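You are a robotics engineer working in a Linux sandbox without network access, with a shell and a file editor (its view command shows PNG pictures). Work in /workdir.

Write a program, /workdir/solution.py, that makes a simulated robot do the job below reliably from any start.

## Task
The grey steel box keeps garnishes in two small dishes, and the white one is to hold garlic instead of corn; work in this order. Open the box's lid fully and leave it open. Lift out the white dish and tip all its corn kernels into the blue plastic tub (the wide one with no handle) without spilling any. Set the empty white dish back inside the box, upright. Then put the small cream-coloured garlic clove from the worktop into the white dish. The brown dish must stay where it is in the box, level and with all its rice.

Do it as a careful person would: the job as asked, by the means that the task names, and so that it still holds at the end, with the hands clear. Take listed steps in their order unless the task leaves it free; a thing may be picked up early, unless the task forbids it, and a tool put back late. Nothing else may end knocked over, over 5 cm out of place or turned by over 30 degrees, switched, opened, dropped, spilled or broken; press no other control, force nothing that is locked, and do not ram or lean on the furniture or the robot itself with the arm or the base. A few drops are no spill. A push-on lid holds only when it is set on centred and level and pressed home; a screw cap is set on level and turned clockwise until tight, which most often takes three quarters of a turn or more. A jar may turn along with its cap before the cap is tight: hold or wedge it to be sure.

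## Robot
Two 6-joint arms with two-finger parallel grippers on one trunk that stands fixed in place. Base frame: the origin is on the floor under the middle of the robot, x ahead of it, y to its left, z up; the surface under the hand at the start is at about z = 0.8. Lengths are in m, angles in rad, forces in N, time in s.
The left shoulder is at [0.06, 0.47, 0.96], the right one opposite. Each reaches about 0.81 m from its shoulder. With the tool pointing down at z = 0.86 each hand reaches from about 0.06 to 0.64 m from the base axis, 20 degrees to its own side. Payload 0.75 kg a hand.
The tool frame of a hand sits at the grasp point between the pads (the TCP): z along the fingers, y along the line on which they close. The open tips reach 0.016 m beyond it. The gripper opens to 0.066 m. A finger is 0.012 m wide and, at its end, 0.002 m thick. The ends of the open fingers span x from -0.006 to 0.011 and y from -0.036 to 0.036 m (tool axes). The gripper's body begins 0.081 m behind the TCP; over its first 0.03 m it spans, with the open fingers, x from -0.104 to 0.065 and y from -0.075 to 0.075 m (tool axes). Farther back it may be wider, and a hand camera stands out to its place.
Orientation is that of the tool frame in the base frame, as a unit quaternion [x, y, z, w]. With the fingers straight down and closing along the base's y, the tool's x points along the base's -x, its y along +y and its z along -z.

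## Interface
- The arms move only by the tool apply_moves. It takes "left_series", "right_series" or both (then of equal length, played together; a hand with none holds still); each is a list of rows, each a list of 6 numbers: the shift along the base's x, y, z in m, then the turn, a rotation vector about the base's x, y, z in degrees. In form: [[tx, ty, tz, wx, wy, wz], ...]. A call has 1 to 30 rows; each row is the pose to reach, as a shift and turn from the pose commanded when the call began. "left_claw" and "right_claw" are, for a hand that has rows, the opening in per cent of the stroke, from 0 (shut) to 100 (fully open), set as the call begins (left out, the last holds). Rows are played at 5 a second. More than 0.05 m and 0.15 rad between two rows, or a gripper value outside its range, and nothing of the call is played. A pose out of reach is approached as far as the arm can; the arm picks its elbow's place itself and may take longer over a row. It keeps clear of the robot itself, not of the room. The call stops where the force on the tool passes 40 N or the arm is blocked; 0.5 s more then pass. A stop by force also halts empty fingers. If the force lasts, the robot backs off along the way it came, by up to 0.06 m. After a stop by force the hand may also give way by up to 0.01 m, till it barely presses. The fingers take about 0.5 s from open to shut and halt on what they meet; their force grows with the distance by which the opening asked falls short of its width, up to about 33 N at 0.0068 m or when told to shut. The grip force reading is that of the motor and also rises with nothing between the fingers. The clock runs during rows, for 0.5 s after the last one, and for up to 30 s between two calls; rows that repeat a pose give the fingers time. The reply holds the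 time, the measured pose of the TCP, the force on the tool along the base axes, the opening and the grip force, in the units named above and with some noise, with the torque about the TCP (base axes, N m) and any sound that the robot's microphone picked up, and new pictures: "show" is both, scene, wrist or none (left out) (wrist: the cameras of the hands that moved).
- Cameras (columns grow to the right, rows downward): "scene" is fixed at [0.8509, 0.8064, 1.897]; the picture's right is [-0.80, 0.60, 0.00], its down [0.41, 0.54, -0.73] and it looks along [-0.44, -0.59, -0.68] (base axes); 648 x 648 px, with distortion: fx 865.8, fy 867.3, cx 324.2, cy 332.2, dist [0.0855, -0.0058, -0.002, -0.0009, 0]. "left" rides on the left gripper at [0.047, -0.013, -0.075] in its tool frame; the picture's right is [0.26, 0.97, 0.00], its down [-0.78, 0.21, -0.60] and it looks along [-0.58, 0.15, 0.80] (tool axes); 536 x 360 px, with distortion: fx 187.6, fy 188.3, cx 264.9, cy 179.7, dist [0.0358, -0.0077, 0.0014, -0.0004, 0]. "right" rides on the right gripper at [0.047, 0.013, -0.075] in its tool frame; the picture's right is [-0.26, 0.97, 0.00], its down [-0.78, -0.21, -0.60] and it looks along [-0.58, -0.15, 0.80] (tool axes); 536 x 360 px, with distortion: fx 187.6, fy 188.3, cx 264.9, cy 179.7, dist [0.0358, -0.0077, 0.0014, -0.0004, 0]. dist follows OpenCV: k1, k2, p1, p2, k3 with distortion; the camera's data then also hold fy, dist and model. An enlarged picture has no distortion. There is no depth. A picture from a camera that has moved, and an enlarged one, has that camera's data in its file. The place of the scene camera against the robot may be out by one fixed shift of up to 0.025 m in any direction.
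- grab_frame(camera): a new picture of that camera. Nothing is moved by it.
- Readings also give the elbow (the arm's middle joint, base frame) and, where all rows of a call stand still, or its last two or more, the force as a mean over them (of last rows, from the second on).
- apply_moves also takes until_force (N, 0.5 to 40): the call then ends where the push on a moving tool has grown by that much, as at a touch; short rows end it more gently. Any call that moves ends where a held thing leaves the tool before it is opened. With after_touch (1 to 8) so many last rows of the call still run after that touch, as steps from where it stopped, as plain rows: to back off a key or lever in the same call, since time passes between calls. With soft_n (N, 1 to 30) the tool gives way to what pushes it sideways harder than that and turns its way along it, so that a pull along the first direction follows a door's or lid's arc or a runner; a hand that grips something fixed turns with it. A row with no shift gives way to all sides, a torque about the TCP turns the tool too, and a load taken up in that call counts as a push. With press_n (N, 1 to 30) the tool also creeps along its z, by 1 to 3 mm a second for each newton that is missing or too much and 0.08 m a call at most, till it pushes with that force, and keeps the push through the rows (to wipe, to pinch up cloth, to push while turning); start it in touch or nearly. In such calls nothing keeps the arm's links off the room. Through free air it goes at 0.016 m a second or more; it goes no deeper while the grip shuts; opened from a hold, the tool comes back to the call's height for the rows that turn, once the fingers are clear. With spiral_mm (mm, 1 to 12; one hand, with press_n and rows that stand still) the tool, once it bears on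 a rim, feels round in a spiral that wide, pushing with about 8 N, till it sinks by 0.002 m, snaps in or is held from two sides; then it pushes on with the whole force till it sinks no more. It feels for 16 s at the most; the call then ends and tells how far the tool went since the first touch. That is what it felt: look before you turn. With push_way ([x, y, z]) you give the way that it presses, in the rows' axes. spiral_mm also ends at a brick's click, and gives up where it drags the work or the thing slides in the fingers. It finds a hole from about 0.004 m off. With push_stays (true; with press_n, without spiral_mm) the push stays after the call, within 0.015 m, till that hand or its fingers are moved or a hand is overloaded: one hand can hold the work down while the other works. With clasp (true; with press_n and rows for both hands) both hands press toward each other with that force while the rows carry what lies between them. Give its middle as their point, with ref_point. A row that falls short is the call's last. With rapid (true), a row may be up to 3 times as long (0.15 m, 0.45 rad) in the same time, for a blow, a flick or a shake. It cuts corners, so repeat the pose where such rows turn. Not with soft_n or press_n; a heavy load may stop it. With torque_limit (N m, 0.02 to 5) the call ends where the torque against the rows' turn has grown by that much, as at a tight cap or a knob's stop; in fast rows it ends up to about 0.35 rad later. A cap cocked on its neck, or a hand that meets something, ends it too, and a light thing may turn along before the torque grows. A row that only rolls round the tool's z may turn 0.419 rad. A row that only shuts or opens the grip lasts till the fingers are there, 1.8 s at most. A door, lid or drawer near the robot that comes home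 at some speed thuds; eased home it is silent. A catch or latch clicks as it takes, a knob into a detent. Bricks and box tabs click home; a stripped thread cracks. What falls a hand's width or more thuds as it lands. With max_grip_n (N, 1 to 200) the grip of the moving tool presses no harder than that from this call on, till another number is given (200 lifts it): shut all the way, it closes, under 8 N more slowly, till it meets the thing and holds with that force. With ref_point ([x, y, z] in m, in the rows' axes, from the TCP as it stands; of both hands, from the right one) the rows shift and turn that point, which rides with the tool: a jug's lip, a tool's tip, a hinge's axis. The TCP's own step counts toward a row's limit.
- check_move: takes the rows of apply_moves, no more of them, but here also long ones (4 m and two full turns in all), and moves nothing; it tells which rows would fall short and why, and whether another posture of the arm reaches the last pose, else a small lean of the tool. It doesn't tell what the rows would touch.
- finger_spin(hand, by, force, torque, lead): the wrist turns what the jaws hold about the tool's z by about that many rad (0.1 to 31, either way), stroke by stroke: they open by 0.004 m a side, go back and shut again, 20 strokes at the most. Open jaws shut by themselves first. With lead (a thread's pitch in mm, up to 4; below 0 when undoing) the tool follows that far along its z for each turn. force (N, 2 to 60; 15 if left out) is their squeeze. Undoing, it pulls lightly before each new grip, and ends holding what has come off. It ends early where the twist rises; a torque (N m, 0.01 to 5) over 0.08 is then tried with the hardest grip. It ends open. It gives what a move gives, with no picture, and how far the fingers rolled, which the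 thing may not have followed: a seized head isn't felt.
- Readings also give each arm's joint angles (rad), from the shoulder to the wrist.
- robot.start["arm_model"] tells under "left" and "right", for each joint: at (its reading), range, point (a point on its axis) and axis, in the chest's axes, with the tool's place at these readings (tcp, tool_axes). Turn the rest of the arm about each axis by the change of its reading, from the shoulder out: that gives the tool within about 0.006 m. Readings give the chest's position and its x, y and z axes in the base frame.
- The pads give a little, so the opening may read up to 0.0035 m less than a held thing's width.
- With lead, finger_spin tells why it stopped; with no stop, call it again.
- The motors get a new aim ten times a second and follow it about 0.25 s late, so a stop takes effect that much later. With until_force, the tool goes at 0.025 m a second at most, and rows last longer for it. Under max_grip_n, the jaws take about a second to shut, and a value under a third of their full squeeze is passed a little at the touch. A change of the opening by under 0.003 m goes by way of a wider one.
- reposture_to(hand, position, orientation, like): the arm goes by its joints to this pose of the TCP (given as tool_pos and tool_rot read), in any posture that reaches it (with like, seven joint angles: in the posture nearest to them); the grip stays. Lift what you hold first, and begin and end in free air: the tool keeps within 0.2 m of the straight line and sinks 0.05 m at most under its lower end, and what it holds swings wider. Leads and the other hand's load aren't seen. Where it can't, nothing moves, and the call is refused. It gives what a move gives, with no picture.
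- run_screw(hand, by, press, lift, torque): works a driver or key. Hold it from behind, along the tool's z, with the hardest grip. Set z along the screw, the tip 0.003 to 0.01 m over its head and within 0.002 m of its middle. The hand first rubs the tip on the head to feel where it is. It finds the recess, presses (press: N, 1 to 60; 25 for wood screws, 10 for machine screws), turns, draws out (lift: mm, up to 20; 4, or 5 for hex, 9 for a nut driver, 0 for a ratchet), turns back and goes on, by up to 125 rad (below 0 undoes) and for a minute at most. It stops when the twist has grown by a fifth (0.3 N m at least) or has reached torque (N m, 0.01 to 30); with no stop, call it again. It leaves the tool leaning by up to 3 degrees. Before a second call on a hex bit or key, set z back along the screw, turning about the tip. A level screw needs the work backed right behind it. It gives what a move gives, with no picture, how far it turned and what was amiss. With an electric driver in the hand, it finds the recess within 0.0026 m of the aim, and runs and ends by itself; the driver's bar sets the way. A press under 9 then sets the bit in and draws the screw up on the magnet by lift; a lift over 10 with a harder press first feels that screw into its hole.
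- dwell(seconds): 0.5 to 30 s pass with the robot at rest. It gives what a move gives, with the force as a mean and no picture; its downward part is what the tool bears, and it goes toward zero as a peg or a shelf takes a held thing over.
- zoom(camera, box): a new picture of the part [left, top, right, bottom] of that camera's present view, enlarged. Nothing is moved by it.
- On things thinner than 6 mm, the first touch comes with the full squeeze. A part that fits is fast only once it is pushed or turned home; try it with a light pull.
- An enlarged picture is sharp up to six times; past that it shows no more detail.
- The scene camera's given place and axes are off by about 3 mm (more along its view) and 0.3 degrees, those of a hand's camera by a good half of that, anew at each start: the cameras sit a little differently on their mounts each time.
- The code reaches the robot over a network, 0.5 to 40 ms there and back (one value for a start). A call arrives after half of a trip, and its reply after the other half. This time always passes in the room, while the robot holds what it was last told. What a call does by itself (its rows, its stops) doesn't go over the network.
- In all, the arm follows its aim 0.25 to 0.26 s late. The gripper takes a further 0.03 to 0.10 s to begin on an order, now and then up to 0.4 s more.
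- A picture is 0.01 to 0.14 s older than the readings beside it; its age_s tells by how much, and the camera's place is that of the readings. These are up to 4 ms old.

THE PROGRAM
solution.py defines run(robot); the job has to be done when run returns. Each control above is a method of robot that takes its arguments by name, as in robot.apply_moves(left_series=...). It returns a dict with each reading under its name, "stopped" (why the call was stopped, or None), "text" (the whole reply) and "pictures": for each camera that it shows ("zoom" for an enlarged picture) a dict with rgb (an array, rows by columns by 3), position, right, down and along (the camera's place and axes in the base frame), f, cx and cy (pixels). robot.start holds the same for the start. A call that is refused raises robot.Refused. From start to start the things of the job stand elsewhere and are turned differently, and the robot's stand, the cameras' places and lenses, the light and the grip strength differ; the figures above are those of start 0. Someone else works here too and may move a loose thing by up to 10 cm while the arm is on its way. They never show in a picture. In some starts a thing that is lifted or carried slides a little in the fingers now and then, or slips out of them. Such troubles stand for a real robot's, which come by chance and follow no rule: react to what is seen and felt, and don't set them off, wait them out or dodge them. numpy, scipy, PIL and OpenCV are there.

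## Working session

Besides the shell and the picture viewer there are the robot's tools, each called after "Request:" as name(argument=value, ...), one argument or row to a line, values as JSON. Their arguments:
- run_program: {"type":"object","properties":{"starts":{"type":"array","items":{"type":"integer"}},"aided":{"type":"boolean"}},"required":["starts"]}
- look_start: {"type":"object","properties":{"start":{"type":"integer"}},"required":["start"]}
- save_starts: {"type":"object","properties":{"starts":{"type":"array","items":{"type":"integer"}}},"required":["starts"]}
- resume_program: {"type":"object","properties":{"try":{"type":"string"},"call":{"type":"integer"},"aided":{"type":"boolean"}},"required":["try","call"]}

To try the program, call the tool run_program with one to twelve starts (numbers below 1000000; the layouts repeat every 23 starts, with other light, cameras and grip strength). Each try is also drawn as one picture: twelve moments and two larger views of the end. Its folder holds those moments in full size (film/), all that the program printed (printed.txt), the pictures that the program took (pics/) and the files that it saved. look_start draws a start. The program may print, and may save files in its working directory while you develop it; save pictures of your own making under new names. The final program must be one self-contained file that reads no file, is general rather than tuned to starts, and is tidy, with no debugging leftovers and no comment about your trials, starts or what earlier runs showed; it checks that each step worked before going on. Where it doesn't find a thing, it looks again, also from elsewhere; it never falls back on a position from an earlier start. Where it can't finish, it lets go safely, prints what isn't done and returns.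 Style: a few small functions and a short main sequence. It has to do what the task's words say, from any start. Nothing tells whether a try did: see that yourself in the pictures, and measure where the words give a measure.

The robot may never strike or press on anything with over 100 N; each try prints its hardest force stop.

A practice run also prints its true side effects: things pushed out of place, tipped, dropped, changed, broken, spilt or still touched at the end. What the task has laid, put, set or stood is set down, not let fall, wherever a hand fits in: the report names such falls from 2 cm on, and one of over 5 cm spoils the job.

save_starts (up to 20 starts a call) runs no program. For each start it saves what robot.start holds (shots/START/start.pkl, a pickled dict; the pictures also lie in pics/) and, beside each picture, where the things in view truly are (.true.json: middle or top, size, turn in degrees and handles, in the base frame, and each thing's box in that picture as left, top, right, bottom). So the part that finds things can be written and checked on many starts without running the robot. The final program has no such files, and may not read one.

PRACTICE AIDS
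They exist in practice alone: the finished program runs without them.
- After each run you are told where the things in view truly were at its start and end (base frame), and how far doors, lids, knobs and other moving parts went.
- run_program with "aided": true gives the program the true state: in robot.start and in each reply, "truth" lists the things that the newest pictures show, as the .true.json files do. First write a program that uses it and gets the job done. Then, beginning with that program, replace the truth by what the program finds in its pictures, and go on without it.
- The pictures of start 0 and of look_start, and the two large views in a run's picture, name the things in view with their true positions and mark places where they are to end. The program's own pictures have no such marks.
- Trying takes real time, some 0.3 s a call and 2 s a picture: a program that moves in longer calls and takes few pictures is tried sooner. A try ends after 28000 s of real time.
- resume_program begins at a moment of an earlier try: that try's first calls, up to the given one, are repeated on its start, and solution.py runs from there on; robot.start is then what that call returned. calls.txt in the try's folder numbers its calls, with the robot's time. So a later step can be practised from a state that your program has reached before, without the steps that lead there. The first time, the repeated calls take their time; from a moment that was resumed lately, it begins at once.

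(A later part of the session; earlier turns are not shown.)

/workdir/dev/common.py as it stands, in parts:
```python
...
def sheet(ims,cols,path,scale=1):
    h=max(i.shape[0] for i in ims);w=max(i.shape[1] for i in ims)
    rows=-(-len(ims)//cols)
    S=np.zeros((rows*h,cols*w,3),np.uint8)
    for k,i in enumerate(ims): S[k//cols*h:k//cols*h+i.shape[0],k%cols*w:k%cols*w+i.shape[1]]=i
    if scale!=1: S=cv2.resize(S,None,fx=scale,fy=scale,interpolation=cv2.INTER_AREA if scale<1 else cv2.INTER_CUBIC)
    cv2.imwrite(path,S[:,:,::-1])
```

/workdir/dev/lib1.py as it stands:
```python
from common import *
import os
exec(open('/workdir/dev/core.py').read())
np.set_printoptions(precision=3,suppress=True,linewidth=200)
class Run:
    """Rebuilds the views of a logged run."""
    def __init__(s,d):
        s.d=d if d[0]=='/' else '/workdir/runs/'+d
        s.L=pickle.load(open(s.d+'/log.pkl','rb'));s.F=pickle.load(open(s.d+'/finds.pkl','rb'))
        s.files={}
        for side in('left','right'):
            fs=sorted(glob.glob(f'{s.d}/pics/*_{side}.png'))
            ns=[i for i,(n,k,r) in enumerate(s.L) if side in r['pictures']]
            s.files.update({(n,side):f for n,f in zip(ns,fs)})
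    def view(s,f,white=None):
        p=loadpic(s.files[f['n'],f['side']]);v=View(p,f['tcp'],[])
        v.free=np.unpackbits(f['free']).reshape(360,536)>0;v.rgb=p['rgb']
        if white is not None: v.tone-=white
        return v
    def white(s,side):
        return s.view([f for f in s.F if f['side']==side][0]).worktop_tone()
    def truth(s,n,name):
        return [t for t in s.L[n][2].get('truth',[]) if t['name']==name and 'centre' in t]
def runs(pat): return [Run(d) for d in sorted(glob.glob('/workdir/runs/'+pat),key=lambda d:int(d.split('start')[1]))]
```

Request:
run_program(
  starts=[272,273,274,275,276,277,278,279,280,281,282,283],
)

```text
start 272: the program ran to its end; ended at 235 s after 158 calls; force stops 0; side effects: none; picture: runs/059_start272/film.png
truly, at the start (base frame, m): cash box lid middle [0.429, -0.07, 0.873], turned to -0.0 degrees (shut 0.0, open 100.0); plastic tub middle [0.321, 0.278, 0.845], turned 100.0 degrees; garlic clove middle [0.267, 0.057, 0.807], turned -158.0 degrees; cash box hook middle [0.331, -0.081, 0.834], turned to 80.0 degrees (shut 0.0, open 80.0); cash box middle [0.43, -0.07, 0.832], turned -90.0 degrees; press lever middle [0.65, -0.05, 0.997], turned to 115.0 degrees (shut -14.0, open 115.0)
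truly, at the end (base frame, m): cash box lid middle [0.548, -0.068, 0.953], turned to 100.0 degrees (shut 0.0, open 100.0); dip dish middle [0.437, -0.011, 0.819], turned -78.0 degrees; plastic tub middle [0.321, 0.278, 0.845], turned 100.0 degrees; cash box top [0.435, -0.07, 0.804], turned -89.0 degrees; garlic clove middle [0.439, -0.007, 0.818], turned -142.0 degrees; dip dish middle [0.436, -0.13, 0.819], turned -89.0 degrees; plastic cup middle [0.57, -0.4, 0.854], turned -90.0 degrees; kitchen scale tare button middle [0.544, 0.415, 0.819], slid to -0.0 (shut 0.0, open 0.002); press plate middle [0.647, 0.265, 0.933], turned to 105.0 degrees (shut 0.0, open 105.0); cash box hook middle [0.336, -0.082, 0.834], turned to 80.0 degrees (shut 0.0, open 80.0); enamel mug middle [0.57, -0.54, 0.84], turned -70.0 degrees; cash box middle [0.435, -0.07, 0.832], turned -89.0 degrees; kitchen scale middle [0.63, 0.47, 0.809], turned -90.0 degrees
truly, parts that move: cash box lid turns from 0 (shut) to 100 (open) degrees: -0 at the start, -0 to 100 on the way, 100 at the end; cash box hook turns from 0 (shut) to 80 (open) degrees: 80 at the start, 80 to 80 on the way, 80 at the end; press lever turns from -14 (shut) to 115 (open) degrees: 115 at the start, 115 to 115 on the way, 115 at the end; press plate turns from 0 (shut) to 105 (open) degrees: 105 at the start, 105 to 105 on the way, 105 at the end; kitchen scale tare button slides from 0 (shut) to 2 (open) mm: -0 at the start, -0 to -0 on the way, -0 at the end

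start 273: the program ran to its end; ended at 225 s after 158 calls; force stops 0; side effects: none; picture: runs/059_start273/film.png
truly, at the start (base frame, m): cash box lid middle [0.429, -0.02, 0.873], turned to -0.0 degrees (shut 0.0, open 100.0); plastic tub middle [0.458, 0.303, 0.845], turned -170.0 degrees; garlic clove middle [0.271, 0.045, 0.807], turned 113.0 degrees; cash box hook middle [0.331, -0.031, 0.834], turned to 80.0 degrees (shut 0.0, open 80.0); cash box middle [0.43, -0.02, 0.832], turned -90.0 degrees; press lever middle [0.65, 0.0, 0.997], turned to 115.0 degrees (shut -14.0, open 115.0); press plate middle [0.647, 0.315, 0.933], turned to 105.0 degrees (shut 0.0, open 105.0)
truly, at the end (base frame, m): cash box lid middle [0.547, -0.018, 0.953], turned to 100.0 degrees (shut 0.0, open 100.0); dip dish middle [0.431, 0.039, 0.819], turned -94.0 degrees; plastic tub middle [0.458, 0.303, 0.845], turned -170.0 degrees; cash box top [0.434, -0.017, 0.804], turned -91.0 degrees; garlic clove middle [0.431, 0.04, 0.819], turned 138.0 degrees; dip dish middle [0.433, -0.077, 0.819], turned -91.0 degrees; plastic cup middle [0.57, -0.35, 0.854], turned -90.0 degrees; press plate middle [0.647, 0.315, 0.933], turned to 105.0 degrees (shut 0.0, open 105.0); cash box hook middle [0.334, -0.026, 0.834], turned to 80.0 degrees (shut 0.0, open 80.0)
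truly, parts that move: cash box lid turns from 0 (shut) to 100 (open) degrees: -0 at the start, -0 to 100 on the way, 100 at the end; cash box hook turns from 0 (shut) to 80 (open) degrees: 80 at the start, 80 to 80 on the way, 80 at the end; press lever turns from -14 (shut) to 115 (open) degrees: 115 at the start, 115 to 115 on the way, 115 at the end; press plate turns from 0 (shut) to 105 (open) degrees: 105 at the start, 105 to 105 on the way, 105 at the end

start 274: the program ran to its end; ended at 234 s after 160 calls; force stops 0; side effects: none; picture: runs/059_start274/film.png
truly, at the start (base frame, m): cash box lid middle [0.479, -0.12, 0.873], turned to -0.0 degrees (shut 0.0, open 100.0); plastic tub middle [0.423, 0.224, 0.845], turned -40.0 degrees; garlic clove middle [0.319, 0.033, 0.807], turned 32.0 degrees; cash box hook middle [0.381, -0.131, 0.834], turned to 80.0 degrees (shut 0.0, open 80.0); cash box middle [0.48, -0.12, 0.832], turned -90.0 degrees; press lever middle [0.7, -0.1, 0.997], turned to 115.0 degrees (shut -14.0, open 115.0)
truly, at the end (base frame, m): cash box lid middle [0.595, -0.119, 0.953], turned to 100.0 degrees (shut 0.0, open 100.0); dip dish middle [0.481, -0.066, 0.819], turned -81.0 degrees; plastic tub middle [0.423, 0.224, 0.845], turned -40.0 degrees; cash box top [0.482, -0.119, 0.804], turned -90.0 degrees; garlic clove middle [0.477, -0.066, 0.818], turned 53.0 degrees; dip dish middle [0.482, -0.179, 0.819], turned -90.0 degrees; cash box hook middle [0.383, -0.13, 0.834], turned to 80.0 degrees (shut 0.0, open 80.0); plastic cup middle [0.62, -0.45, 0.854], turned -90.0 degrees; cash box middle [0.482, -0.119, 0.832], turned -90.0 degrees
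truly, parts that move: cash box lid turns from 0 (shut) to 100 (open) degrees: -0 at the start, -0 to 100 on the way, 100 at the end; cash box hook turns from 0 (shut) to 80 (open) degrees: 80 at the start, 80 to 80 on the way, 80 at the end; press lever turns from -14 (shut) to 115 (open) degrees: 115 at the start, 115 to 115 on the way, 115 at the end; kitchen scale tare button slides from 0 (shut) to 2 (open) mm: -0 at the start, -0 to -0 on the way, -0 at the end; press plate turns from 0 (shut) to 105 (open) degrees: 105 at the start, 105 to 105 on the way, 105 at the end

start 275: the program ran to its end; ended at 283 s after 193 calls; force stops 1, the hardest at 44 N; side effects: none; picture: runs/059_start275/film.png
truly, at the start (base frame, m): cash box lid middle [0.429, -0.07, 0.873], turned to -0.0 degrees (shut 0.0, open 100.0); plastic tub middle [0.372, 0.29, 0.845], turned -180.0 degrees; garlic clove middle [0.257, 0.211, 0.807], turned -158.0 degrees; cash box hook middle [0.331, -0.081, 0.834], turned to 80.0 degrees (shut 0.0, open 80.0); cash box middle [0.43, -0.07, 0.832], turned -90.0 degrees; press lever middle [0.65, -0.05, 0.997], turned to 115.0 degrees (shut -14.0, open 115.0)
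truly, at the end (base frame, m): cash box lid middle [0.547, -0.067, 0.953], turned to 100.0 degrees (shut 0.0, open 100.0); dip dish middle [0.432, -0.009, 0.819], turned -86.0 degrees; plastic tub middle [0.372, 0.29, 0.845], turned -180.0 degrees; cash box top [0.434, -0.068, 0.804], turned -89.0 degrees; garlic clove middle [0.43, -0.014, 0.819], turned -33.0 degrees; dip dish middle [0.434, -0.128, 0.819], turned -89.0 degrees; plastic cup middle [0.57, -0.4, 0.854], turned -90.0 degrees; press plate middle [0.647, 0.265, 0.933], turned to 105.0 degrees (shut 0.0, open 105.0); cash box hook middle [0.335, -0.08, 0.834], turned to 80.0 degrees (shut 0.0, open 80.0); kitchen scale middle [0.63, 0.47, 0.809], turned -90.0 degrees; cash box middle [0.434, -0.068, 0.832], turned -89.0 degrees
truly, parts that move: cash box lid turns from 0 (shut) to 100 (open) degrees: -0 at the start, -0 to 100 on the way, 100 at the end; cash box hook turns from 0 (shut) to 80 (open) degrees: 80 at the start, 80 to 80 on the way, 80 at the end; press lever turns from -14 (shut) to 115 (open) degrees: 115 at the start, 115 to 115 on the way, 115 at the end; kitchen scale tare button slides from 0 (shut) to 2 (open) mm: -0 at the start, -0 to -0 on the way, -0 at the end; press plate turns from 0 (shut) to 105 (open) degrees: 105 at the start, 105 to 105 on the way, 105 at the end
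Trouble: the garlic slipped out

start 276: the program ran to its end; ended at 407 s after 289 calls; force stops 0; side effects: none; picture: runs/059_start276/film.png
truly, at the start (base frame, m): cash box lid middle [0.429, -0.12, 0.873], turned to -0.0 degrees (shut 0.0, open 100.0); plastic tub middle [0.366, 0.185, 0.845], turned -7.0 degrees; garlic clove middle [0.289, -0.1, 0.807], turned -147.0 degrees; cash box hook middle [0.331, -0.131, 0.834], turned to 80.0 degrees (shut 0.0, open 80.0); cash box middle [0.43, -0.12, 0.832], turned -90.0 degrees; press lever middle [0.65, -0.1, 0.997], turned to 115.0 degrees (shut -14.0, open 115.0); kitchen scale tare button middle [0.544, 0.365, 0.819], slid to -0.0 (shut 0.0, open 0.002)
truly, at the end (base frame, m): cash box lid middle [0.546, -0.12, 0.953], turned to 100.0 degrees (shut 0.0, open 100.0); dip dish middle [0.434, -0.066, 0.819], turned 151.0 degrees; plastic tub middle [0.366, 0.185, 0.845], turned -7.0 degrees; cash box top [0.433, -0.12, 0.804], turned -90.0 degrees; garlic clove middle [0.437, -0.062, 0.819], turned -54.0 degrees; dip dish middle [0.433, -0.18, 0.819], turned -90.0 degrees; cash box hook middle [0.333, -0.131, 0.834], turned to 80.0 degrees (shut 0.0, open 80.0); plastic cup middle [0.57, -0.45, 0.854], turned -90.0 degrees; cash box middle [0.433, -0.12, 0.832], turned -90.0 degrees; press plate middle [0.647, 0.215, 0.933], turned to 105.0 degrees (shut 0.0, open 105.0); enamel mug middle [0.57, -0.59, 0.84], turned -70.0 degrees; kitchen scale middle [0.63, 0.42, 0.809], turned -90.0 degrees
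truly, parts that move: cash box lid turns from 0 (shut) to 100 (open) degrees: -0 at the start, -0 to 100 on the way, 100 at the end; cash box hook turns from 0 (shut) to 80 (open) degrees: 80 at the start, 80 to 80 on the way, 80 at the end; press lever turns from -14 (shut) to 115 (open) degrees: 115 at the start, 115 to 115 on the way, 115 at the end; kitchen scale tare button slides from 0 (shut) to 2 (open) mm: -0 at the start, -0 to -0 on the way, -0 at the end; press plate turns from 0 (shut) to 105 (open) degrees: 105 at the start, 105 to 105 on the way, 105 at the end
Trouble: what the left hand held slipped out
Trouble: the white dish is not back in the box and empty
Trouble: what the left hand held slipped out

start 277: the program ran to its end; ended at 248 s after 164 calls; force stops 0; side effects: none; picture: runs/059_start277/film.png
truly, at the start (base frame, m): cash box lid middle [0.429, -0.12, 0.873], turned to -0.0 degrees (shut 0.0, open 100.0); plastic tub middle [0.337, 0.235, 0.845], turned -77.0 degrees; garlic clove middle [0.278, -0.071, 0.807], turned 143.0 degrees; cash box hook middle [0.331, -0.131, 0.834], turned to 80.0 degrees (shut 0.0, open 80.0); cash box middle [0.43, -0.12, 0.832], turned -90.0 degrees; press lever middle [0.65, -0.1, 0.997], turned to 115.0 degrees (shut -14.0, open 115.0); press plate middle [0.647, 0.215, 0.933], turned to 105.0 degrees (shut 0.0, open 105.0)
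truly, at the end (base frame, m): cash box lid middle [0.543, -0.121, 0.953], turned to 100.0 degrees (shut 0.0, open 100.0); dip dish middle [0.431, -0.06, 0.819], turned -81.0 degrees; plastic tub middle [0.337, 0.235, 0.845], turned -77.0 degrees; cash box top [0.43, -0.122, 0.804], turned -90.0 degrees; garlic clove middle [0.428, -0.059, 0.819], turned 54.0 degrees; dip dish middle [0.43, -0.182, 0.819], turned -90.0 degrees; cash box hook middle [0.331, -0.133, 0.834], turned to 80.0 degrees (shut 0.0, open 80.0); plastic cup middle [0.57, -0.45, 0.854], turned -90.0 degrees; kitchen scale tare button middle [0.544, 0.365, 0.819], slid to -0.0 (shut 0.0, open 0.002); cash box middle [0.43, -0.122, 0.832], turned -90.0 degrees; press plate middle [0.647, 0.215, 0.933], turned to 105.0 degrees (shut 0.0, open 105.0); enamel mug middle [0.57, -0.59, 0.84], turned -70.0 degrees; kitchen scale middle [0.63, 0.42, 0.809], turned -90.0 degrees
truly, parts that move: cash box lid turns from 0 (shut) to 100 (open) degrees: -0 at the start, -0 to 100 on the way, 100 at the end; cash box hook turns from 0 (shut) to 80 (open) degrees: 80 at the start, 80 to 80 on the way, 80 at the end; press lever turns from -14 (shut) to 115 (open) degrees: 115 at the start, 115 to 115 on the way, 115 at the end; press plate turns from 0 (shut) to 105 (open) degrees: 105 at the start, 105 to 105 on the way, 105 at the end; kitchen scale tare button slides from 0 (shut) to 2 (open) mm: -0 at the start, -0 to -0 on the way, -0 at the end

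start 278: the program ran to its end; ended at 274 s after 208 calls; force stops 0; side effects: none; picture: runs/059_start278/film.png
truly, at the start (base frame, m): cash box lid middle [0.479, -0.12, 0.873], turned to -0.0 degrees (shut 0.0, open 100.0); plastic tub middle [0.47, 0.133, 0.845], turned 62.0 degrees; garlic clove middle [0.302, 0.097, 0.807], turned -144.0 degrees; cash box hook middle [0.381, -0.131, 0.834], turned to 80.0 degrees (shut 0.0, open 80.0); cash box middle [0.48, -0.12, 0.832], turned -90.0 degrees
truly, at the end (base frame, m): cash box lid middle [0.596, -0.122, 0.953], turned to 100.0 degrees (shut 0.0, open 100.0); dip dish middle [0.484, -0.062, 0.819], turned -87.0 degrees; plastic tub middle [0.47, 0.133, 0.845], turned 62.0 degrees; cash box top [0.483, -0.121, 0.804], turned -91.0 degrees; garlic clove middle [0.485, -0.058, 0.819], turned -154.0 degrees; dip dish middle [0.482, -0.181, 0.819], turned -91.0 degrees; cash box hook middle [0.383, -0.131, 0.834], turned to 80.0 degrees (shut 0.0, open 80.0); plastic cup middle [0.62, -0.45, 0.854], turned -90.0 degrees; cash box middle [0.483, -0.121, 0.832], turned -91.0 degrees
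truly, parts that move: cash box lid turns from 0 (shut) to 100 (open) degrees: -0 at the start, -0 to 100 on the way, 100 at the end; cash box hook turns from 0 (shut) to 80 (open) degrees: 80 at the start, 80 to 80 on the way, 80 at the end; kitchen scale tare button slides from 0 (shut) to 2 (open) mm: -0 at the start, -0 to -0 on the way, -0 at the end; press lever turns from -14 (shut) to 115 (open) degrees: 115 at the start, 115 to 115 on the way, 115 at the end; press plate turns from 0 (shut) to 105 (open) degrees: 105 at the start, 105 to 105 on the way, 105 at the end

start 279: the program ran to its end; ended at 245 s after 165 calls; force stops 0; side effects: none; picture: runs/059_start279/film.png
truly, at the start (base frame, m): cash box lid middle [0.429, -0.12, 0.873], turned to -0.0 degrees (shut 0.0, open 100.0); plastic tub middle [0.401, 0.122, 0.845], turned 169.0 degrees; garlic clove middle [0.301, -0.049, 0.807], turned 120.0 degrees; cash box hook middle [0.331, -0.131, 0.834], turned to 80.0 degrees (shut 0.0, open 80.0); cash box middle [0.43, -0.12, 0.832], turned -90.0 degrees; press lever middle [0.65, -0.1, 0.997], turned to 115.0 degrees (shut -14.0, open 115.0); press plate middle [0.647, 0.215, 0.933], turned to 105.0 degrees (shut 0.0, open 105.0)
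truly, at the end (base frame, m): cash box lid middle [0.544, -0.123, 0.953], turned to 100.0 degrees (shut 0.0, open 100.0); dip dish middle [0.424, -0.069, 0.819], turned -88.0 degrees; plastic tub middle [0.401, 0.122, 0.845], turned 169.0 degrees; cash box top [0.431, -0.123, 0.804], turned -90.0 degrees; garlic clove middle [0.426, -0.069, 0.819], turned -177.0 degrees; dip dish middle [0.431, -0.183, 0.819], turned -90.0 degrees; cash box hook middle [0.332, -0.134, 0.834], turned to 80.0 degrees (shut 0.0, open 80.0); plastic cup middle [0.57, -0.45, 0.854], turned -90.0 degrees; cash box middle [0.431, -0.123, 0.832], turned -90.0 degrees; press plate middle [0.647, 0.215, 0.933], turned to 105.0 degrees (shut 0.0, open 105.0); enamel mug middle [0.57, -0.59, 0.84], turned -70.0 degrees; kitchen scale middle [0.63, 0.42, 0.809], turned -90.0 degrees
truly, parts that move: cash box lid turns from 0 (shut) to 100 (open) degrees: -0 at the start, -0 to 100 on the way, 100 at the end; cash box hook turns from 0 (shut) to 80 (open) degrees: 80 at the start, 80 to 80 on the way, 80 at the end; press lever turns from -14 (shut) to 115 (open) degrees: 115 at the start, 115 to 115 on the way, 115 at the end; press plate turns from 0 (shut) to 105 (open) degrees: 105 at the start, 105 to 105 on the way, 105 at the end; kitchen scale tare button slides from 0 (shut) to 2 (open) mm: -0 at the start, -0 to -0 on the way, -0 at the end

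start 280: the program ran to its end; ended at 238 s after 162 calls; force stops 0; side effects: none; picture: runs/059_start280/film.png
truly, at the start (base frame, m): cash box lid middle [0.429, -0.07, 0.873], turned to -0.0 degrees (shut 0.0, open 100.0); plastic tub middle [0.394, 0.143, 0.845], turned 1.0 degrees; garlic clove middle [0.266, 0.031, 0.807], turned -11.0 degrees; cash box hook middle [0.331, -0.081, 0.834], turned to 80.0 degrees (shut 0.0, open 80.0); cash box middle [0.43, -0.07, 0.832], turned -90.0 degrees; press lever middle [0.65, -0.05, 0.997], turned to 115.0 degrees (shut -14.0, open 115.0)
truly, at the end (base frame, m): cash box lid middle [0.541, -0.071, 0.953], turned to 100.0 degrees (shut 0.0, open 100.0); dip dish middle [0.427, -0.013, 0.819], turned -80.0 degrees; plastic tub middle [0.394, 0.143, 0.845], turned 1.0 degrees; cash box top [0.428, -0.072, 0.804], turned -89.0 degrees; garlic clove middle [0.43, -0.007, 0.819], turned 8.0 degrees; dip dish middle [0.428, -0.132, 0.819], turned -89.0 degrees; plastic cup middle [0.57, -0.4, 0.854], turned -90.0 degrees; cash box hook middle [0.329, -0.083, 0.834], turned to 80.0 degrees (shut 0.0, open 80.0); press plate middle [0.647, 0.265, 0.933], turned to 105.0 degrees (shut 0.0, open 105.0); enamel mug middle [0.57, -0.54, 0.84], turned -70.0 degrees; cash box middle [0.428, -0.072, 0.832], turned -89.0 degrees; kitchen scale middle [0.63, 0.47, 0.809], turned -90.0 degrees
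truly, parts that move: cash box lid turns from 0 (shut) to 100 (open) degrees: -0 at the start, -0 to 100 on the way, 100 at the end; cash box hook turns from 0 (shut) to 80 (open) degrees: 80 at the start, 80 to 80 on the way, 80 at the end; press lever turns from -14 (shut) to 115 (open) degrees: 115 at the start, 115 to 115 on the way, 115 at the end; press plate turns from 0 (shut) to 105 (open) degrees: 105 at the start, 105 to 105 on the way, 105 at the end; kitchen scale tare button slides from 0 (shut) to 2 (open) mm: -0 at the start, -0 to -0 on the way, -0 at the end

start 281: the program ran to its end; ended at 320 s after 231 calls; force stops 0; side effects: none; picture: runs/059_start281/film.png
truly, at the start (base frame, m): cash box lid middle [0.429, -0.12, 0.873], turned to -0.0 degrees (shut 0.0, open 100.0); plastic tub middle [0.36, 0.222, 0.845], turned -63.0 degrees; garlic clove middle [0.371, 0.034, 0.807], turned 38.0 degrees; cash box hook middle [0.331, -0.131, 0.834], turned to 80.0 degrees (shut 0.0, open 80.0); cash box middle [0.43, -0.12, 0.832], turned -90.0 degrees; press lever middle [0.65, -0.1, 0.997], turned to 115.0 degrees (shut -14.0, open 115.0); press plate middle [0.647, 0.215, 0.933], turned to 105.0 degrees (shut 0.0, open 105.0)
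truly, at the end (base frame, m): cash box lid middle [0.546, -0.121, 0.953], turned to 100.0 degrees (shut 0.0, open 100.0); dip dish middle [0.428, -0.058, 0.819], turned -80.0 degrees; plastic tub middle [0.36, 0.222, 0.845], turned -63.0 degrees; cash box top [0.433, -0.12, 0.804], turned -90.0 degrees; garlic clove middle [0.426, -0.059, 0.819], turned 132.0 degrees; dip dish middle [0.433, -0.18, 0.819], turned -90.0 degrees; cash box hook middle [0.334, -0.131, 0.834], turned to 80.0 degrees (shut 0.0, open 80.0); kitchen scale tare button middle [0.544, 0.365, 0.819], slid to -0.0 (shut 0.0, open 0.002); plastic cup middle [0.57, -0.45, 0.854], turned -90.0 degrees; cash box middle [0.433, -0.12, 0.832], turned -90.0 degrees; press plate middle [0.647, 0.215, 0.933], turned to 105.0 degrees (shut 0.0, open 105.0); enamel mug middle [0.57, -0.59, 0.84], turned -70.0 degrees; kitchen scale middle [0.63, 0.42, 0.809], turned -90.0 degrees
truly, parts that move: cash box lid turns from 0 (shut) to 100 (open) degrees: -0 at the start, -0 to 100 on the way, 100 at the end; cash box hook turns from 0 (shut) to 80 (open) degrees: 80 at the start, 80 to 80 on the way, 80 at the end; press lever turns from -14 (shut) to 115 (open) degrees: 115 at the start, 115 to 115 on the way, 115 at the end; press plate turns from 0 (shut) to 105 (open) degrees: 105 at the start, 105 to 105 on the way, 105 at the end; kitchen scale tare button slides from 0 (shut) to 2 (open) mm: -0 at the start, -0 to -0 on the way, -0 at the end
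Trouble: what the left hand held slipped out
Trouble: what the left hand held slipped out

start 282: the program ran to its end; ended at 336 s after 221 calls; force stops 0; side effects: none; picture: runs/059_start282/film.png
truly, at the start (base frame, m): cash box lid middle [0.429, -0.12, 0.873], turned to -0.0 degrees (shut 0.0, open 100.0); plastic tub middle [0.437, 0.136, 0.845], turned -13.0 degrees; garlic clove middle [0.297, 0.082, 0.807], turned -27.0 degrees; cash box hook middle [0.331, -0.131, 0.834], turned to 80.0 degrees (shut 0.0, open 80.0); cash box middle [0.43, -0.12, 0.832], turned -90.0 degrees; press lever middle [0.65, -0.1, 0.997], turned to 115.0 degrees (shut -14.0, open 115.0); press plate middle [0.647, 0.215, 0.933], turned to 105.0 degrees (shut 0.0, open 105.0)
truly, at the end (base frame, m): cash box lid middle [0.541, -0.119, 0.953], turned to 100.0 degrees (shut 0.0, open 100.0); dip dish middle [0.425, -0.062, 0.819], turned -83.0 degrees; plastic tub middle [0.437, 0.136, 0.845], turned -13.0 degrees; cash box top [0.428, -0.12, 0.804], turned -90.0 degrees; garlic clove middle [0.428, -0.06, 0.819], turned -32.0 degrees; dip dish middle [0.429, -0.18, 0.819], turned -90.0 degrees; cash box hook middle [0.329, -0.131, 0.834], turned to 80.0 degrees (shut 0.0, open 80.0); kitchen scale tare button middle [0.544, 0.365, 0.819], slid to -0.0 (shut 0.0, open 0.002); plastic cup middle [0.57, -0.45, 0.854], turned -90.0 degrees; cash box middle [0.428, -0.12, 0.832], turned -90.0 degrees; press plate middle [0.647, 0.215, 0.933], turned to 105.0 degrees (shut 0.0, open 105.0); enamel mug middle [0.57, -0.59, 0.84], turned -70.0 degrees; kitchen scale middle [0.63, 0.42, 0.809], turned -90.0 degrees
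truly, parts that move: cash box lid turns from 0 (shut) to 100 (open) degrees: -0 at the start, -0 to 100 on the way, 100 at the end; cash box hook turns from 0 (shut) to 80 (open) degrees: 80 at the start, 80 to 80 on the way, 80 at the end; press lever turns from -14 (shut) to 115 (open) degrees: 115 at the start, 115 to 115 on the way, 115 at the end; press plate turns from 0 (shut) to 105 (open) degrees: 105 at the start, 105 to 105 on the way, 105 at the end; kitchen scale tare button slides from 0 (shut) to 2 (open) mm: -0 at the start, -0 to -0 on the way, -0 at the end
Trouble: the garlic is no longer where it was
Trouble: what the right hand held slipped out

start 283: the program ran to its end; ended at 267 s after 183 calls; force stops 0; side effects: none; picture: runs/059_start283/film.png
truly, at the start (base frame, m): cash box lid middle [0.429, -0.07, 0.873], turned to -0.0 degrees (shut 0.0, open 100.0); plastic tub middle [0.308, 0.249, 0.845], turned -85.0 degrees; garlic clove middle [0.278, 0.128, 0.807], turned -91.0 degrees; cash box hook middle [0.331, -0.081, 0.834], turned to 80.0 degrees (shut 0.0, open 80.0); cash box middle [0.43, -0.07, 0.832], turned -90.0 degrees; press lever middle [0.65, -0.05, 0.997], turned to 115.0 degrees (shut -14.0, open 115.0)
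truly, at the end (base frame, m): cash box lid middle [0.552, -0.069, 0.953], turned to 100.0 degrees (shut 0.0, open 100.0); dip dish middle [0.436, -0.018, 0.819], turned -88.0 degrees; plastic tub middle [0.308, 0.249, 0.845], turned -85.0 degrees; cash box top [0.439, -0.07, 0.804], turned -89.0 degrees; garlic clove middle [0.442, -0.024, 0.819], turned -70.0 degrees; dip dish middle [0.438, -0.13, 0.819], turned -89.0 degrees; kitchen scale tare button middle [0.544, 0.415, 0.819], slid to -0.0 (shut 0.0, open 0.002); plastic cup middle [0.57, -0.4, 0.854], turned -90.0 degrees; press plate middle [0.647, 0.265, 0.933], turned to 105.0 degrees (shut 0.0, open 105.0); cash box hook middle [0.34, -0.082, 0.834], turned to 80.0 degrees (shut 0.0, open 80.0); cash box middle [0.439, -0.07, 0.832], turned -89.0 degrees; kitchen scale middle [0.63, 0.47, 0.809], turned -90.0 degrees
truly, parts that move: cash box lid turns from 0 (shut) to 100 (open) degrees: -0 at the start, -0 to 100 on the way, 100 at the end; cash box hook turns from 0 (shut) to 80 (open) degrees: 80 at the start, 80 to 80 on the way, 80 at the end; press lever turns from -14 (shut) to 115 (open) degrees: 115 at the start, 115 to 115 on the way, 115 at the end; press plate turns from 0 (shut) to 105 (open) degrees: 105 at the start, 105 to 105 on the way, 105 at the end; kitchen scale tare button slides from 0 (shut) to 2 (open) mm: -0 at the start, -0 to -0 on the way, -0 at the end
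Trouble: the garlic is no longer where it was
```

```bash
cd /workdir; ls; cmp dev/core_059.py solution.py && echo same; cd dev; cat w13.py; python w13.py 059
```

```text
__pycache__
dev
pics
runs
shots
solution.py
start0
tab.py
same
from lib1 import *
import sys
ims=[]
for d in sorted(glob.glob(f'/workdir/runs/{sys.argv[1]}_start*')):
    fs=sorted(glob.glob(d+'/pics/*_left.png'))
    for f in fs[-2:]:
        a=cv2.imread(f)[:190,50:450,::-1].copy();cv2.putText(a,d[-3:]+' '+os.path.basename(f)[:3],(4,16),0,.5,(0,255,0),1);ims.append(a)
sheet(ims,4,'/tmp/a.png')
```

View /tmp/a.png

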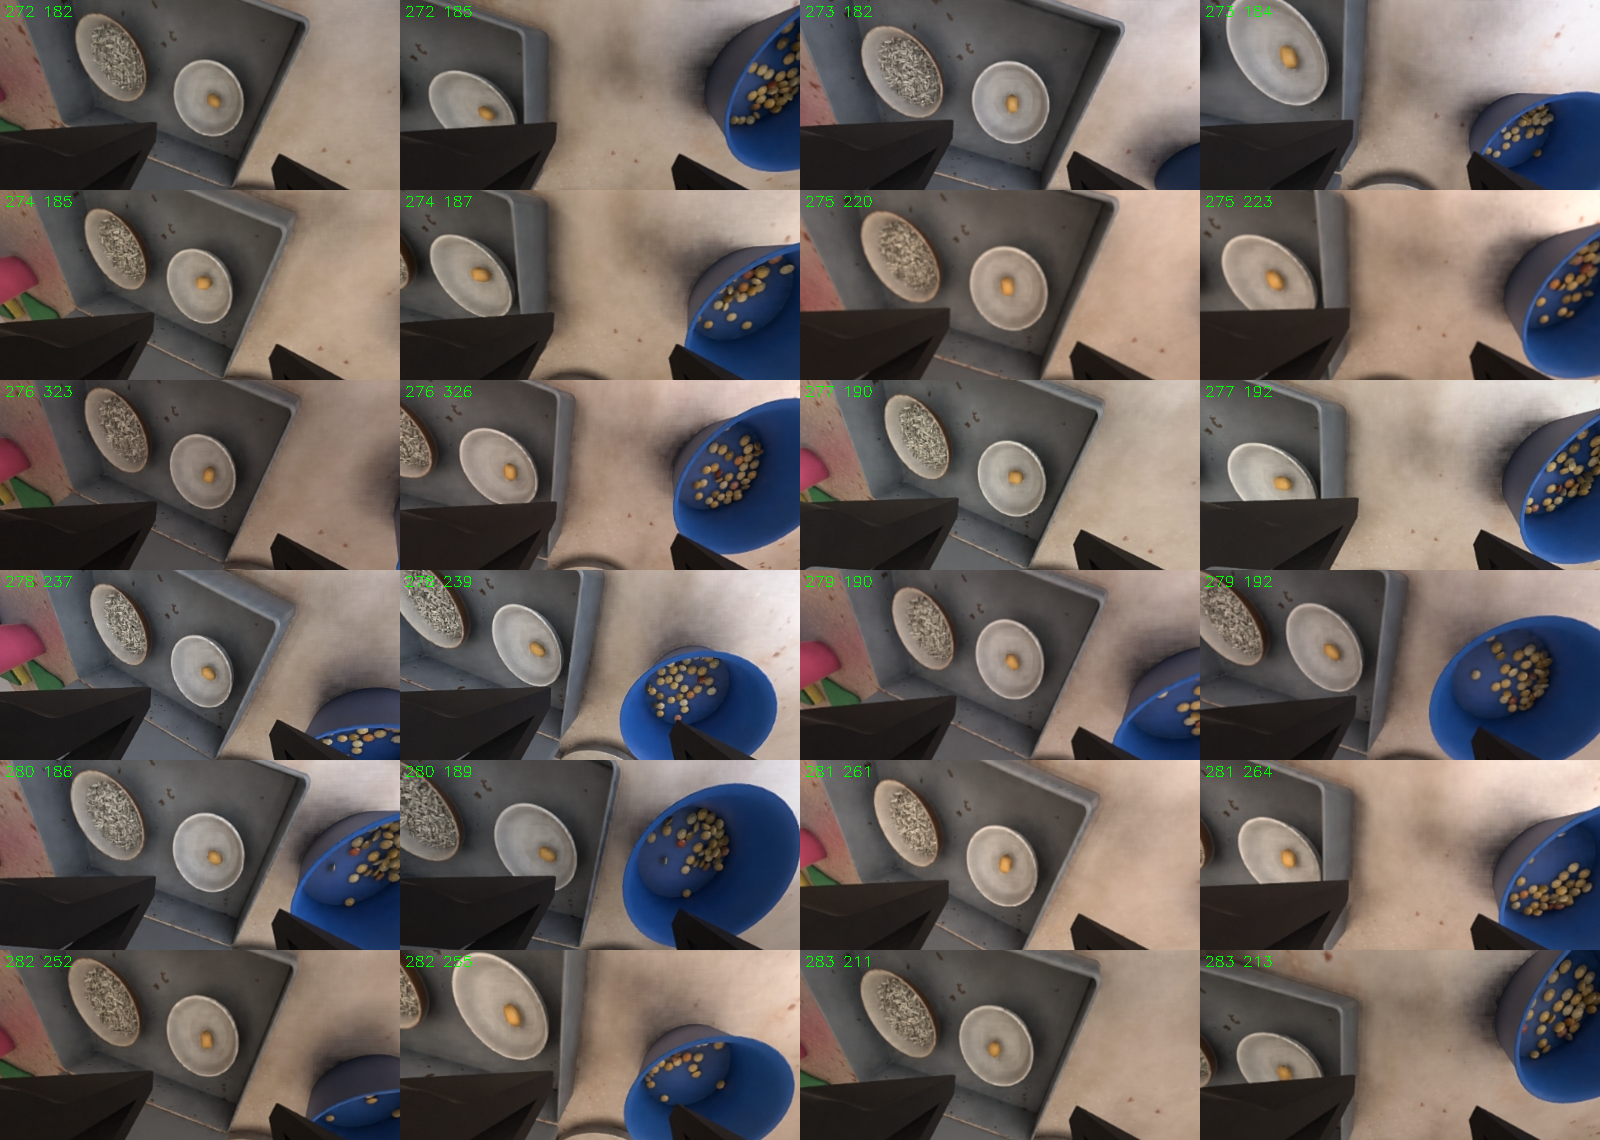

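```bash
cd /workdir; ls runs | grep 059; ls runs/059_start276* | head -30; for d in runs/059_start*; do echo $d; cat $d/printed.txt | head -20; done
```

```text
059_start272
059_start273
059_start274
059_start275
059_start276
059_start277
059_start278
059_start279
059_start280
059_start281
059_start282
059_start283
calls.txt
film
film.png
pics
printed.txt
solution.py
runs/059_start272
runs/059_start273
runs/059_start274
runs/059_start275
Trouble: the garlic slipped out
runs/059_start276
Trouble: what the left hand held slipped out
Trouble: the white dish is not back in the box and empty
Trouble: what the left hand held slipped out
runs/059_start277
runs/059_start278
runs/059_start279
runs/059_start280
runs/059_start281
Trouble: what the left hand held slipped out
Trouble: what the left hand held slipped out
runs/059_start282
Trouble: the garlic is no longer where it was
Trouble: what the right hand held slipped out
runs/059_start283
Trouble: the garlic is no longer where it was
```

View /workdir/runs/059_start276/film.png

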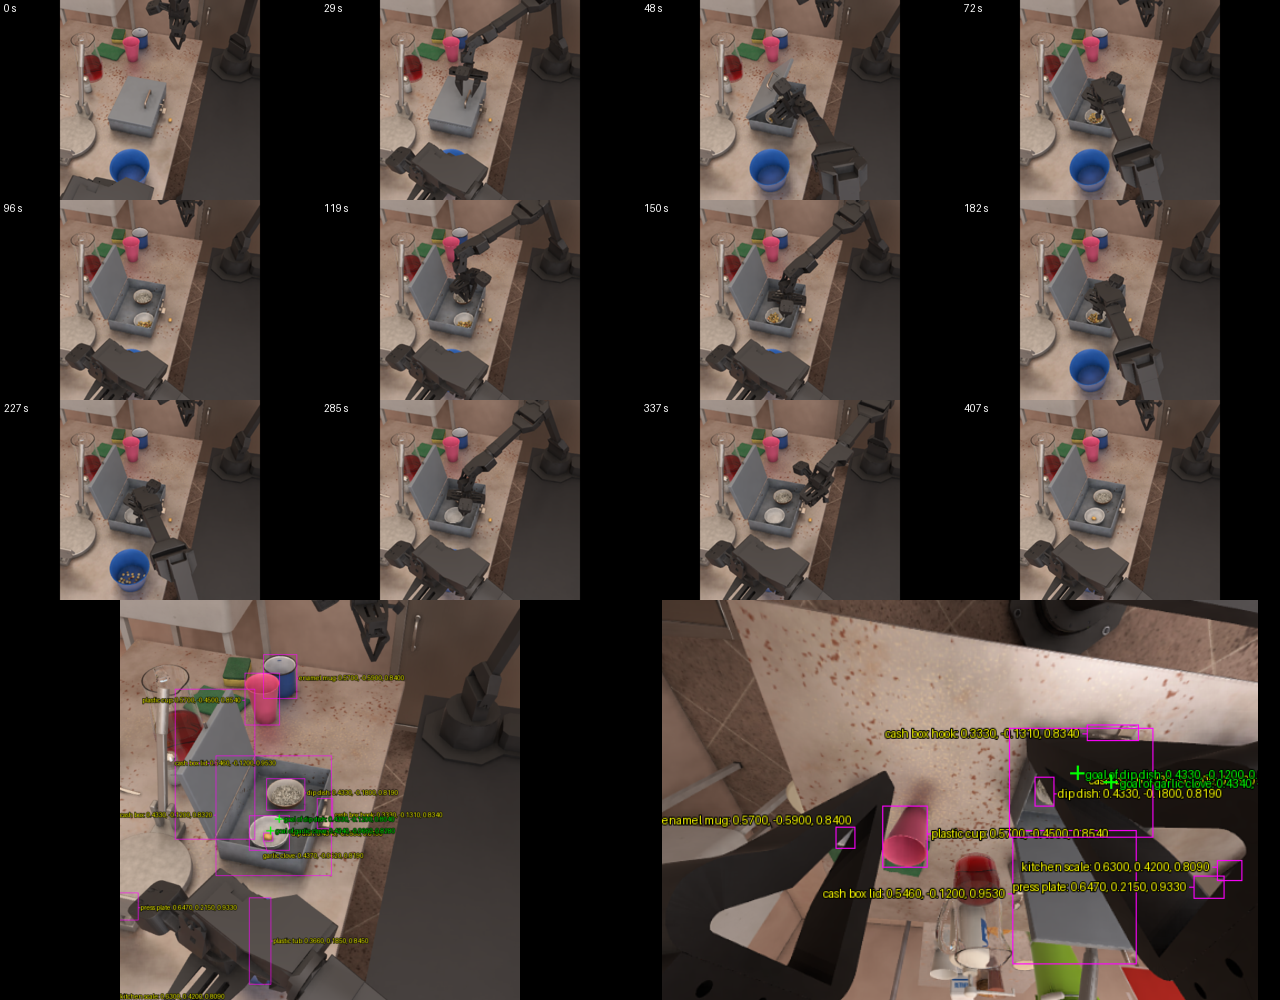

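View /workdir/runs/059_start281/film.png

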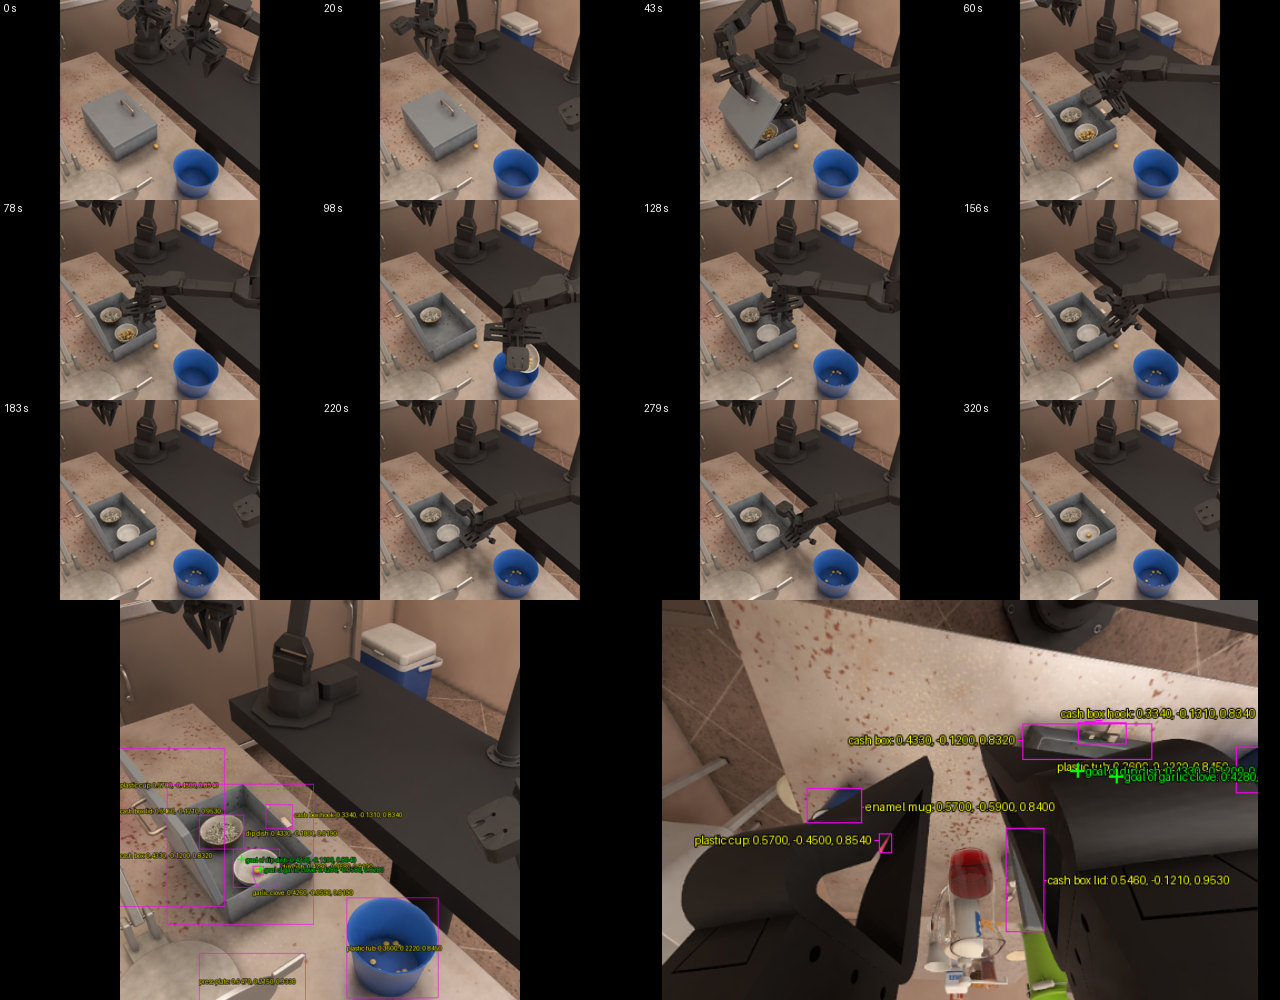

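```bash
cd /workdir; ls runs/059_start276/pics | grep png | tr '\n' ' '; echo; ls runs/059_start281/pics | grep png | tr '\n' ' '; echo; head -5 runs/059_start276/calls.txt; ls runs/059_start276/film
```

```text
000_left.png 000_right.png 000_scene.png 005_left.png 007_left.png 011_right.png 014_right.png 038_left.png 041_left.png 043_left.png 046_left.png 047_left.png 050_left.png 058_left.png 064_left.png 081_left.png 083_left.png 084_left.png 088_right.png 097_right.png 105_right.png 134_left.png 135_left.png 139_left.png 142_left.png 143_left.png 145_left.png 154_left.png 161_left.png 172_left.png 196_left.png 198_left.png 199_left.png 203_right.png 211_right.png 218_right.png 246_left.png 247_left.png 250_left.png 251_left.png 253_left.png 254_left.png 256_left.png 258_left.png 261_left.png 265_right.png 269_right.png 277_right.png 283_right.png 291_right.png 296_right.png 304_right.png 319_right.png 320_right.png 323_left.png 326_left.png 
000_left.png 000_right.png 000_scene.png 005_left.png 008_left.png 012_right.png 014_right.png 039_left.png 042_left.png 044_left.png 047_left.png 048_left.png 051_left.png 059_left.png 065_left.png 079_left.png 105_left.png 106_left.png 109_left.png 110_left.png 112_left.png 113_left.png 116_left.png 118_left.png 121_left.png 129_left.png 137_left.png 148_left.png 155_left.png 156_left.png 158_left.png 161_left.png 163_left.png 173_left.png 179_left.png 190_left.png 198_left.png 199_left.png 201_left.png 204_left.png 206_left.png 213_left.png 221_left.png 231_left.png 236_left.png 244_left.png 257_left.png 258_left.png 261_left.png 264_left.png 
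1 1.8 s apply_moves
2 4.0 s apply_moves
3 8.1 s apply_moves
4 8.2 s grab_frame
5 10.4 s apply_moves
00_0s.png
01_29s.png
02_48s.png
03_72s.png
04_96s.png
05_119s.png
06_150s.png
07_182s.png
08_227s.png
09_285s.png
10_337s.png
11_407s.png
```

```bash
cd /workdir/dev; cat > w20.py <<'E'
from lib1 import *
d='/workdir/runs/059_start276/pics/'
ims=[]
for n in ['064_left','081_left','083_left','088_right','134_left','161_left','196_left','203_right','246_left','319_right','323_left','326_left']:
    a=cv2.imread(d+n+'.png')[:,:,::-1].copy();cv2.putText(a,n,(4,16),0,.5,(0,255,0),1);ims.append(a)
sheet(ims,3,'/tmp/a.png')
E
python w20.py; sed -n 60,90p ../runs/059_start276/calls.txt | tr '\n' ';'; echo; sed -n 160,200p ../runs/059_start276/calls.txt | tr '\n' ';'
```

```text
60 91.8 s apply_moves;61 96.0 s apply_moves;62 97.1 s apply_moves;63 99.5 s apply_moves;64 102.3 s apply_moves;65 102.3 s grab_frame;66 106.1 s apply_moves;67 106.1 s grab_frame;68 106.9 s grab_frame;69 112.3 s apply_moves;70 117.3 s apply_moves;71 117.3 s grab_frame;72 119.0 s apply_moves;73 119.8 s apply_moves;74 120.5 s apply_moves;75 121.2 s apply_moves;76 122.0 s apply_moves;77 122.7 s apply_moves;78 123.6 s apply_moves;79 123.6 s grab_frame;80 125.3 s apply_moves;81 126.0 s apply_moves;82 126.8 s apply_moves;83 127.5 s apply_moves;84 128.3 s apply_moves;85 129.0 s apply_moves;86 129.1 s grab_frame;87 130.7 s apply_moves;88 131.4 s apply_moves;89 132.1 s apply_moves;90 132.9 s apply_moves;
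160 229.2 s apply_moves;161 230.1 s apply_moves;162 234.9 s apply_moves;163 236.0 s apply_moves;164 238.4 s apply_moves;165 241.2 s apply_moves;166 241.2 s grab_frame;167 245.3 s apply_moves;168 245.3 s grab_frame;169 246.1 s grab_frame;170 251.3 s apply_moves;171 255.9 s apply_moves;172 255.9 s grab_frame;173 257.2 s apply_moves;174 258.0 s apply_moves;175 258.7 s apply_moves;176 259.5 s apply_moves;177 260.2 s apply_moves;178 261.0 s apply_moves;179 261.7 s apply_moves;180 261.8 s grab_frame;181 263.3 s apply_moves;182 264.1 s apply_moves;183 264.8 s apply_moves;184 265.6 s apply_moves;185 266.3 s apply_moves;186 267.1 s apply_moves;187 267.1 s grab_frame;188 268.4 s apply_moves;189 269.2 s apply_moves;190 269.9 s apply_moves;191 270.6 s apply_moves;192 271.4 s apply_moves;193 273.1 s apply_moves;194 276.1 s apply_moves;195 278.6 s apply_moves;196 279.4 s apply_moves;197 280.1 s apply_moves;198 280.9 s apply_moves;199 281.6 s apply_moves;200 282.4 s apply_moves;
```

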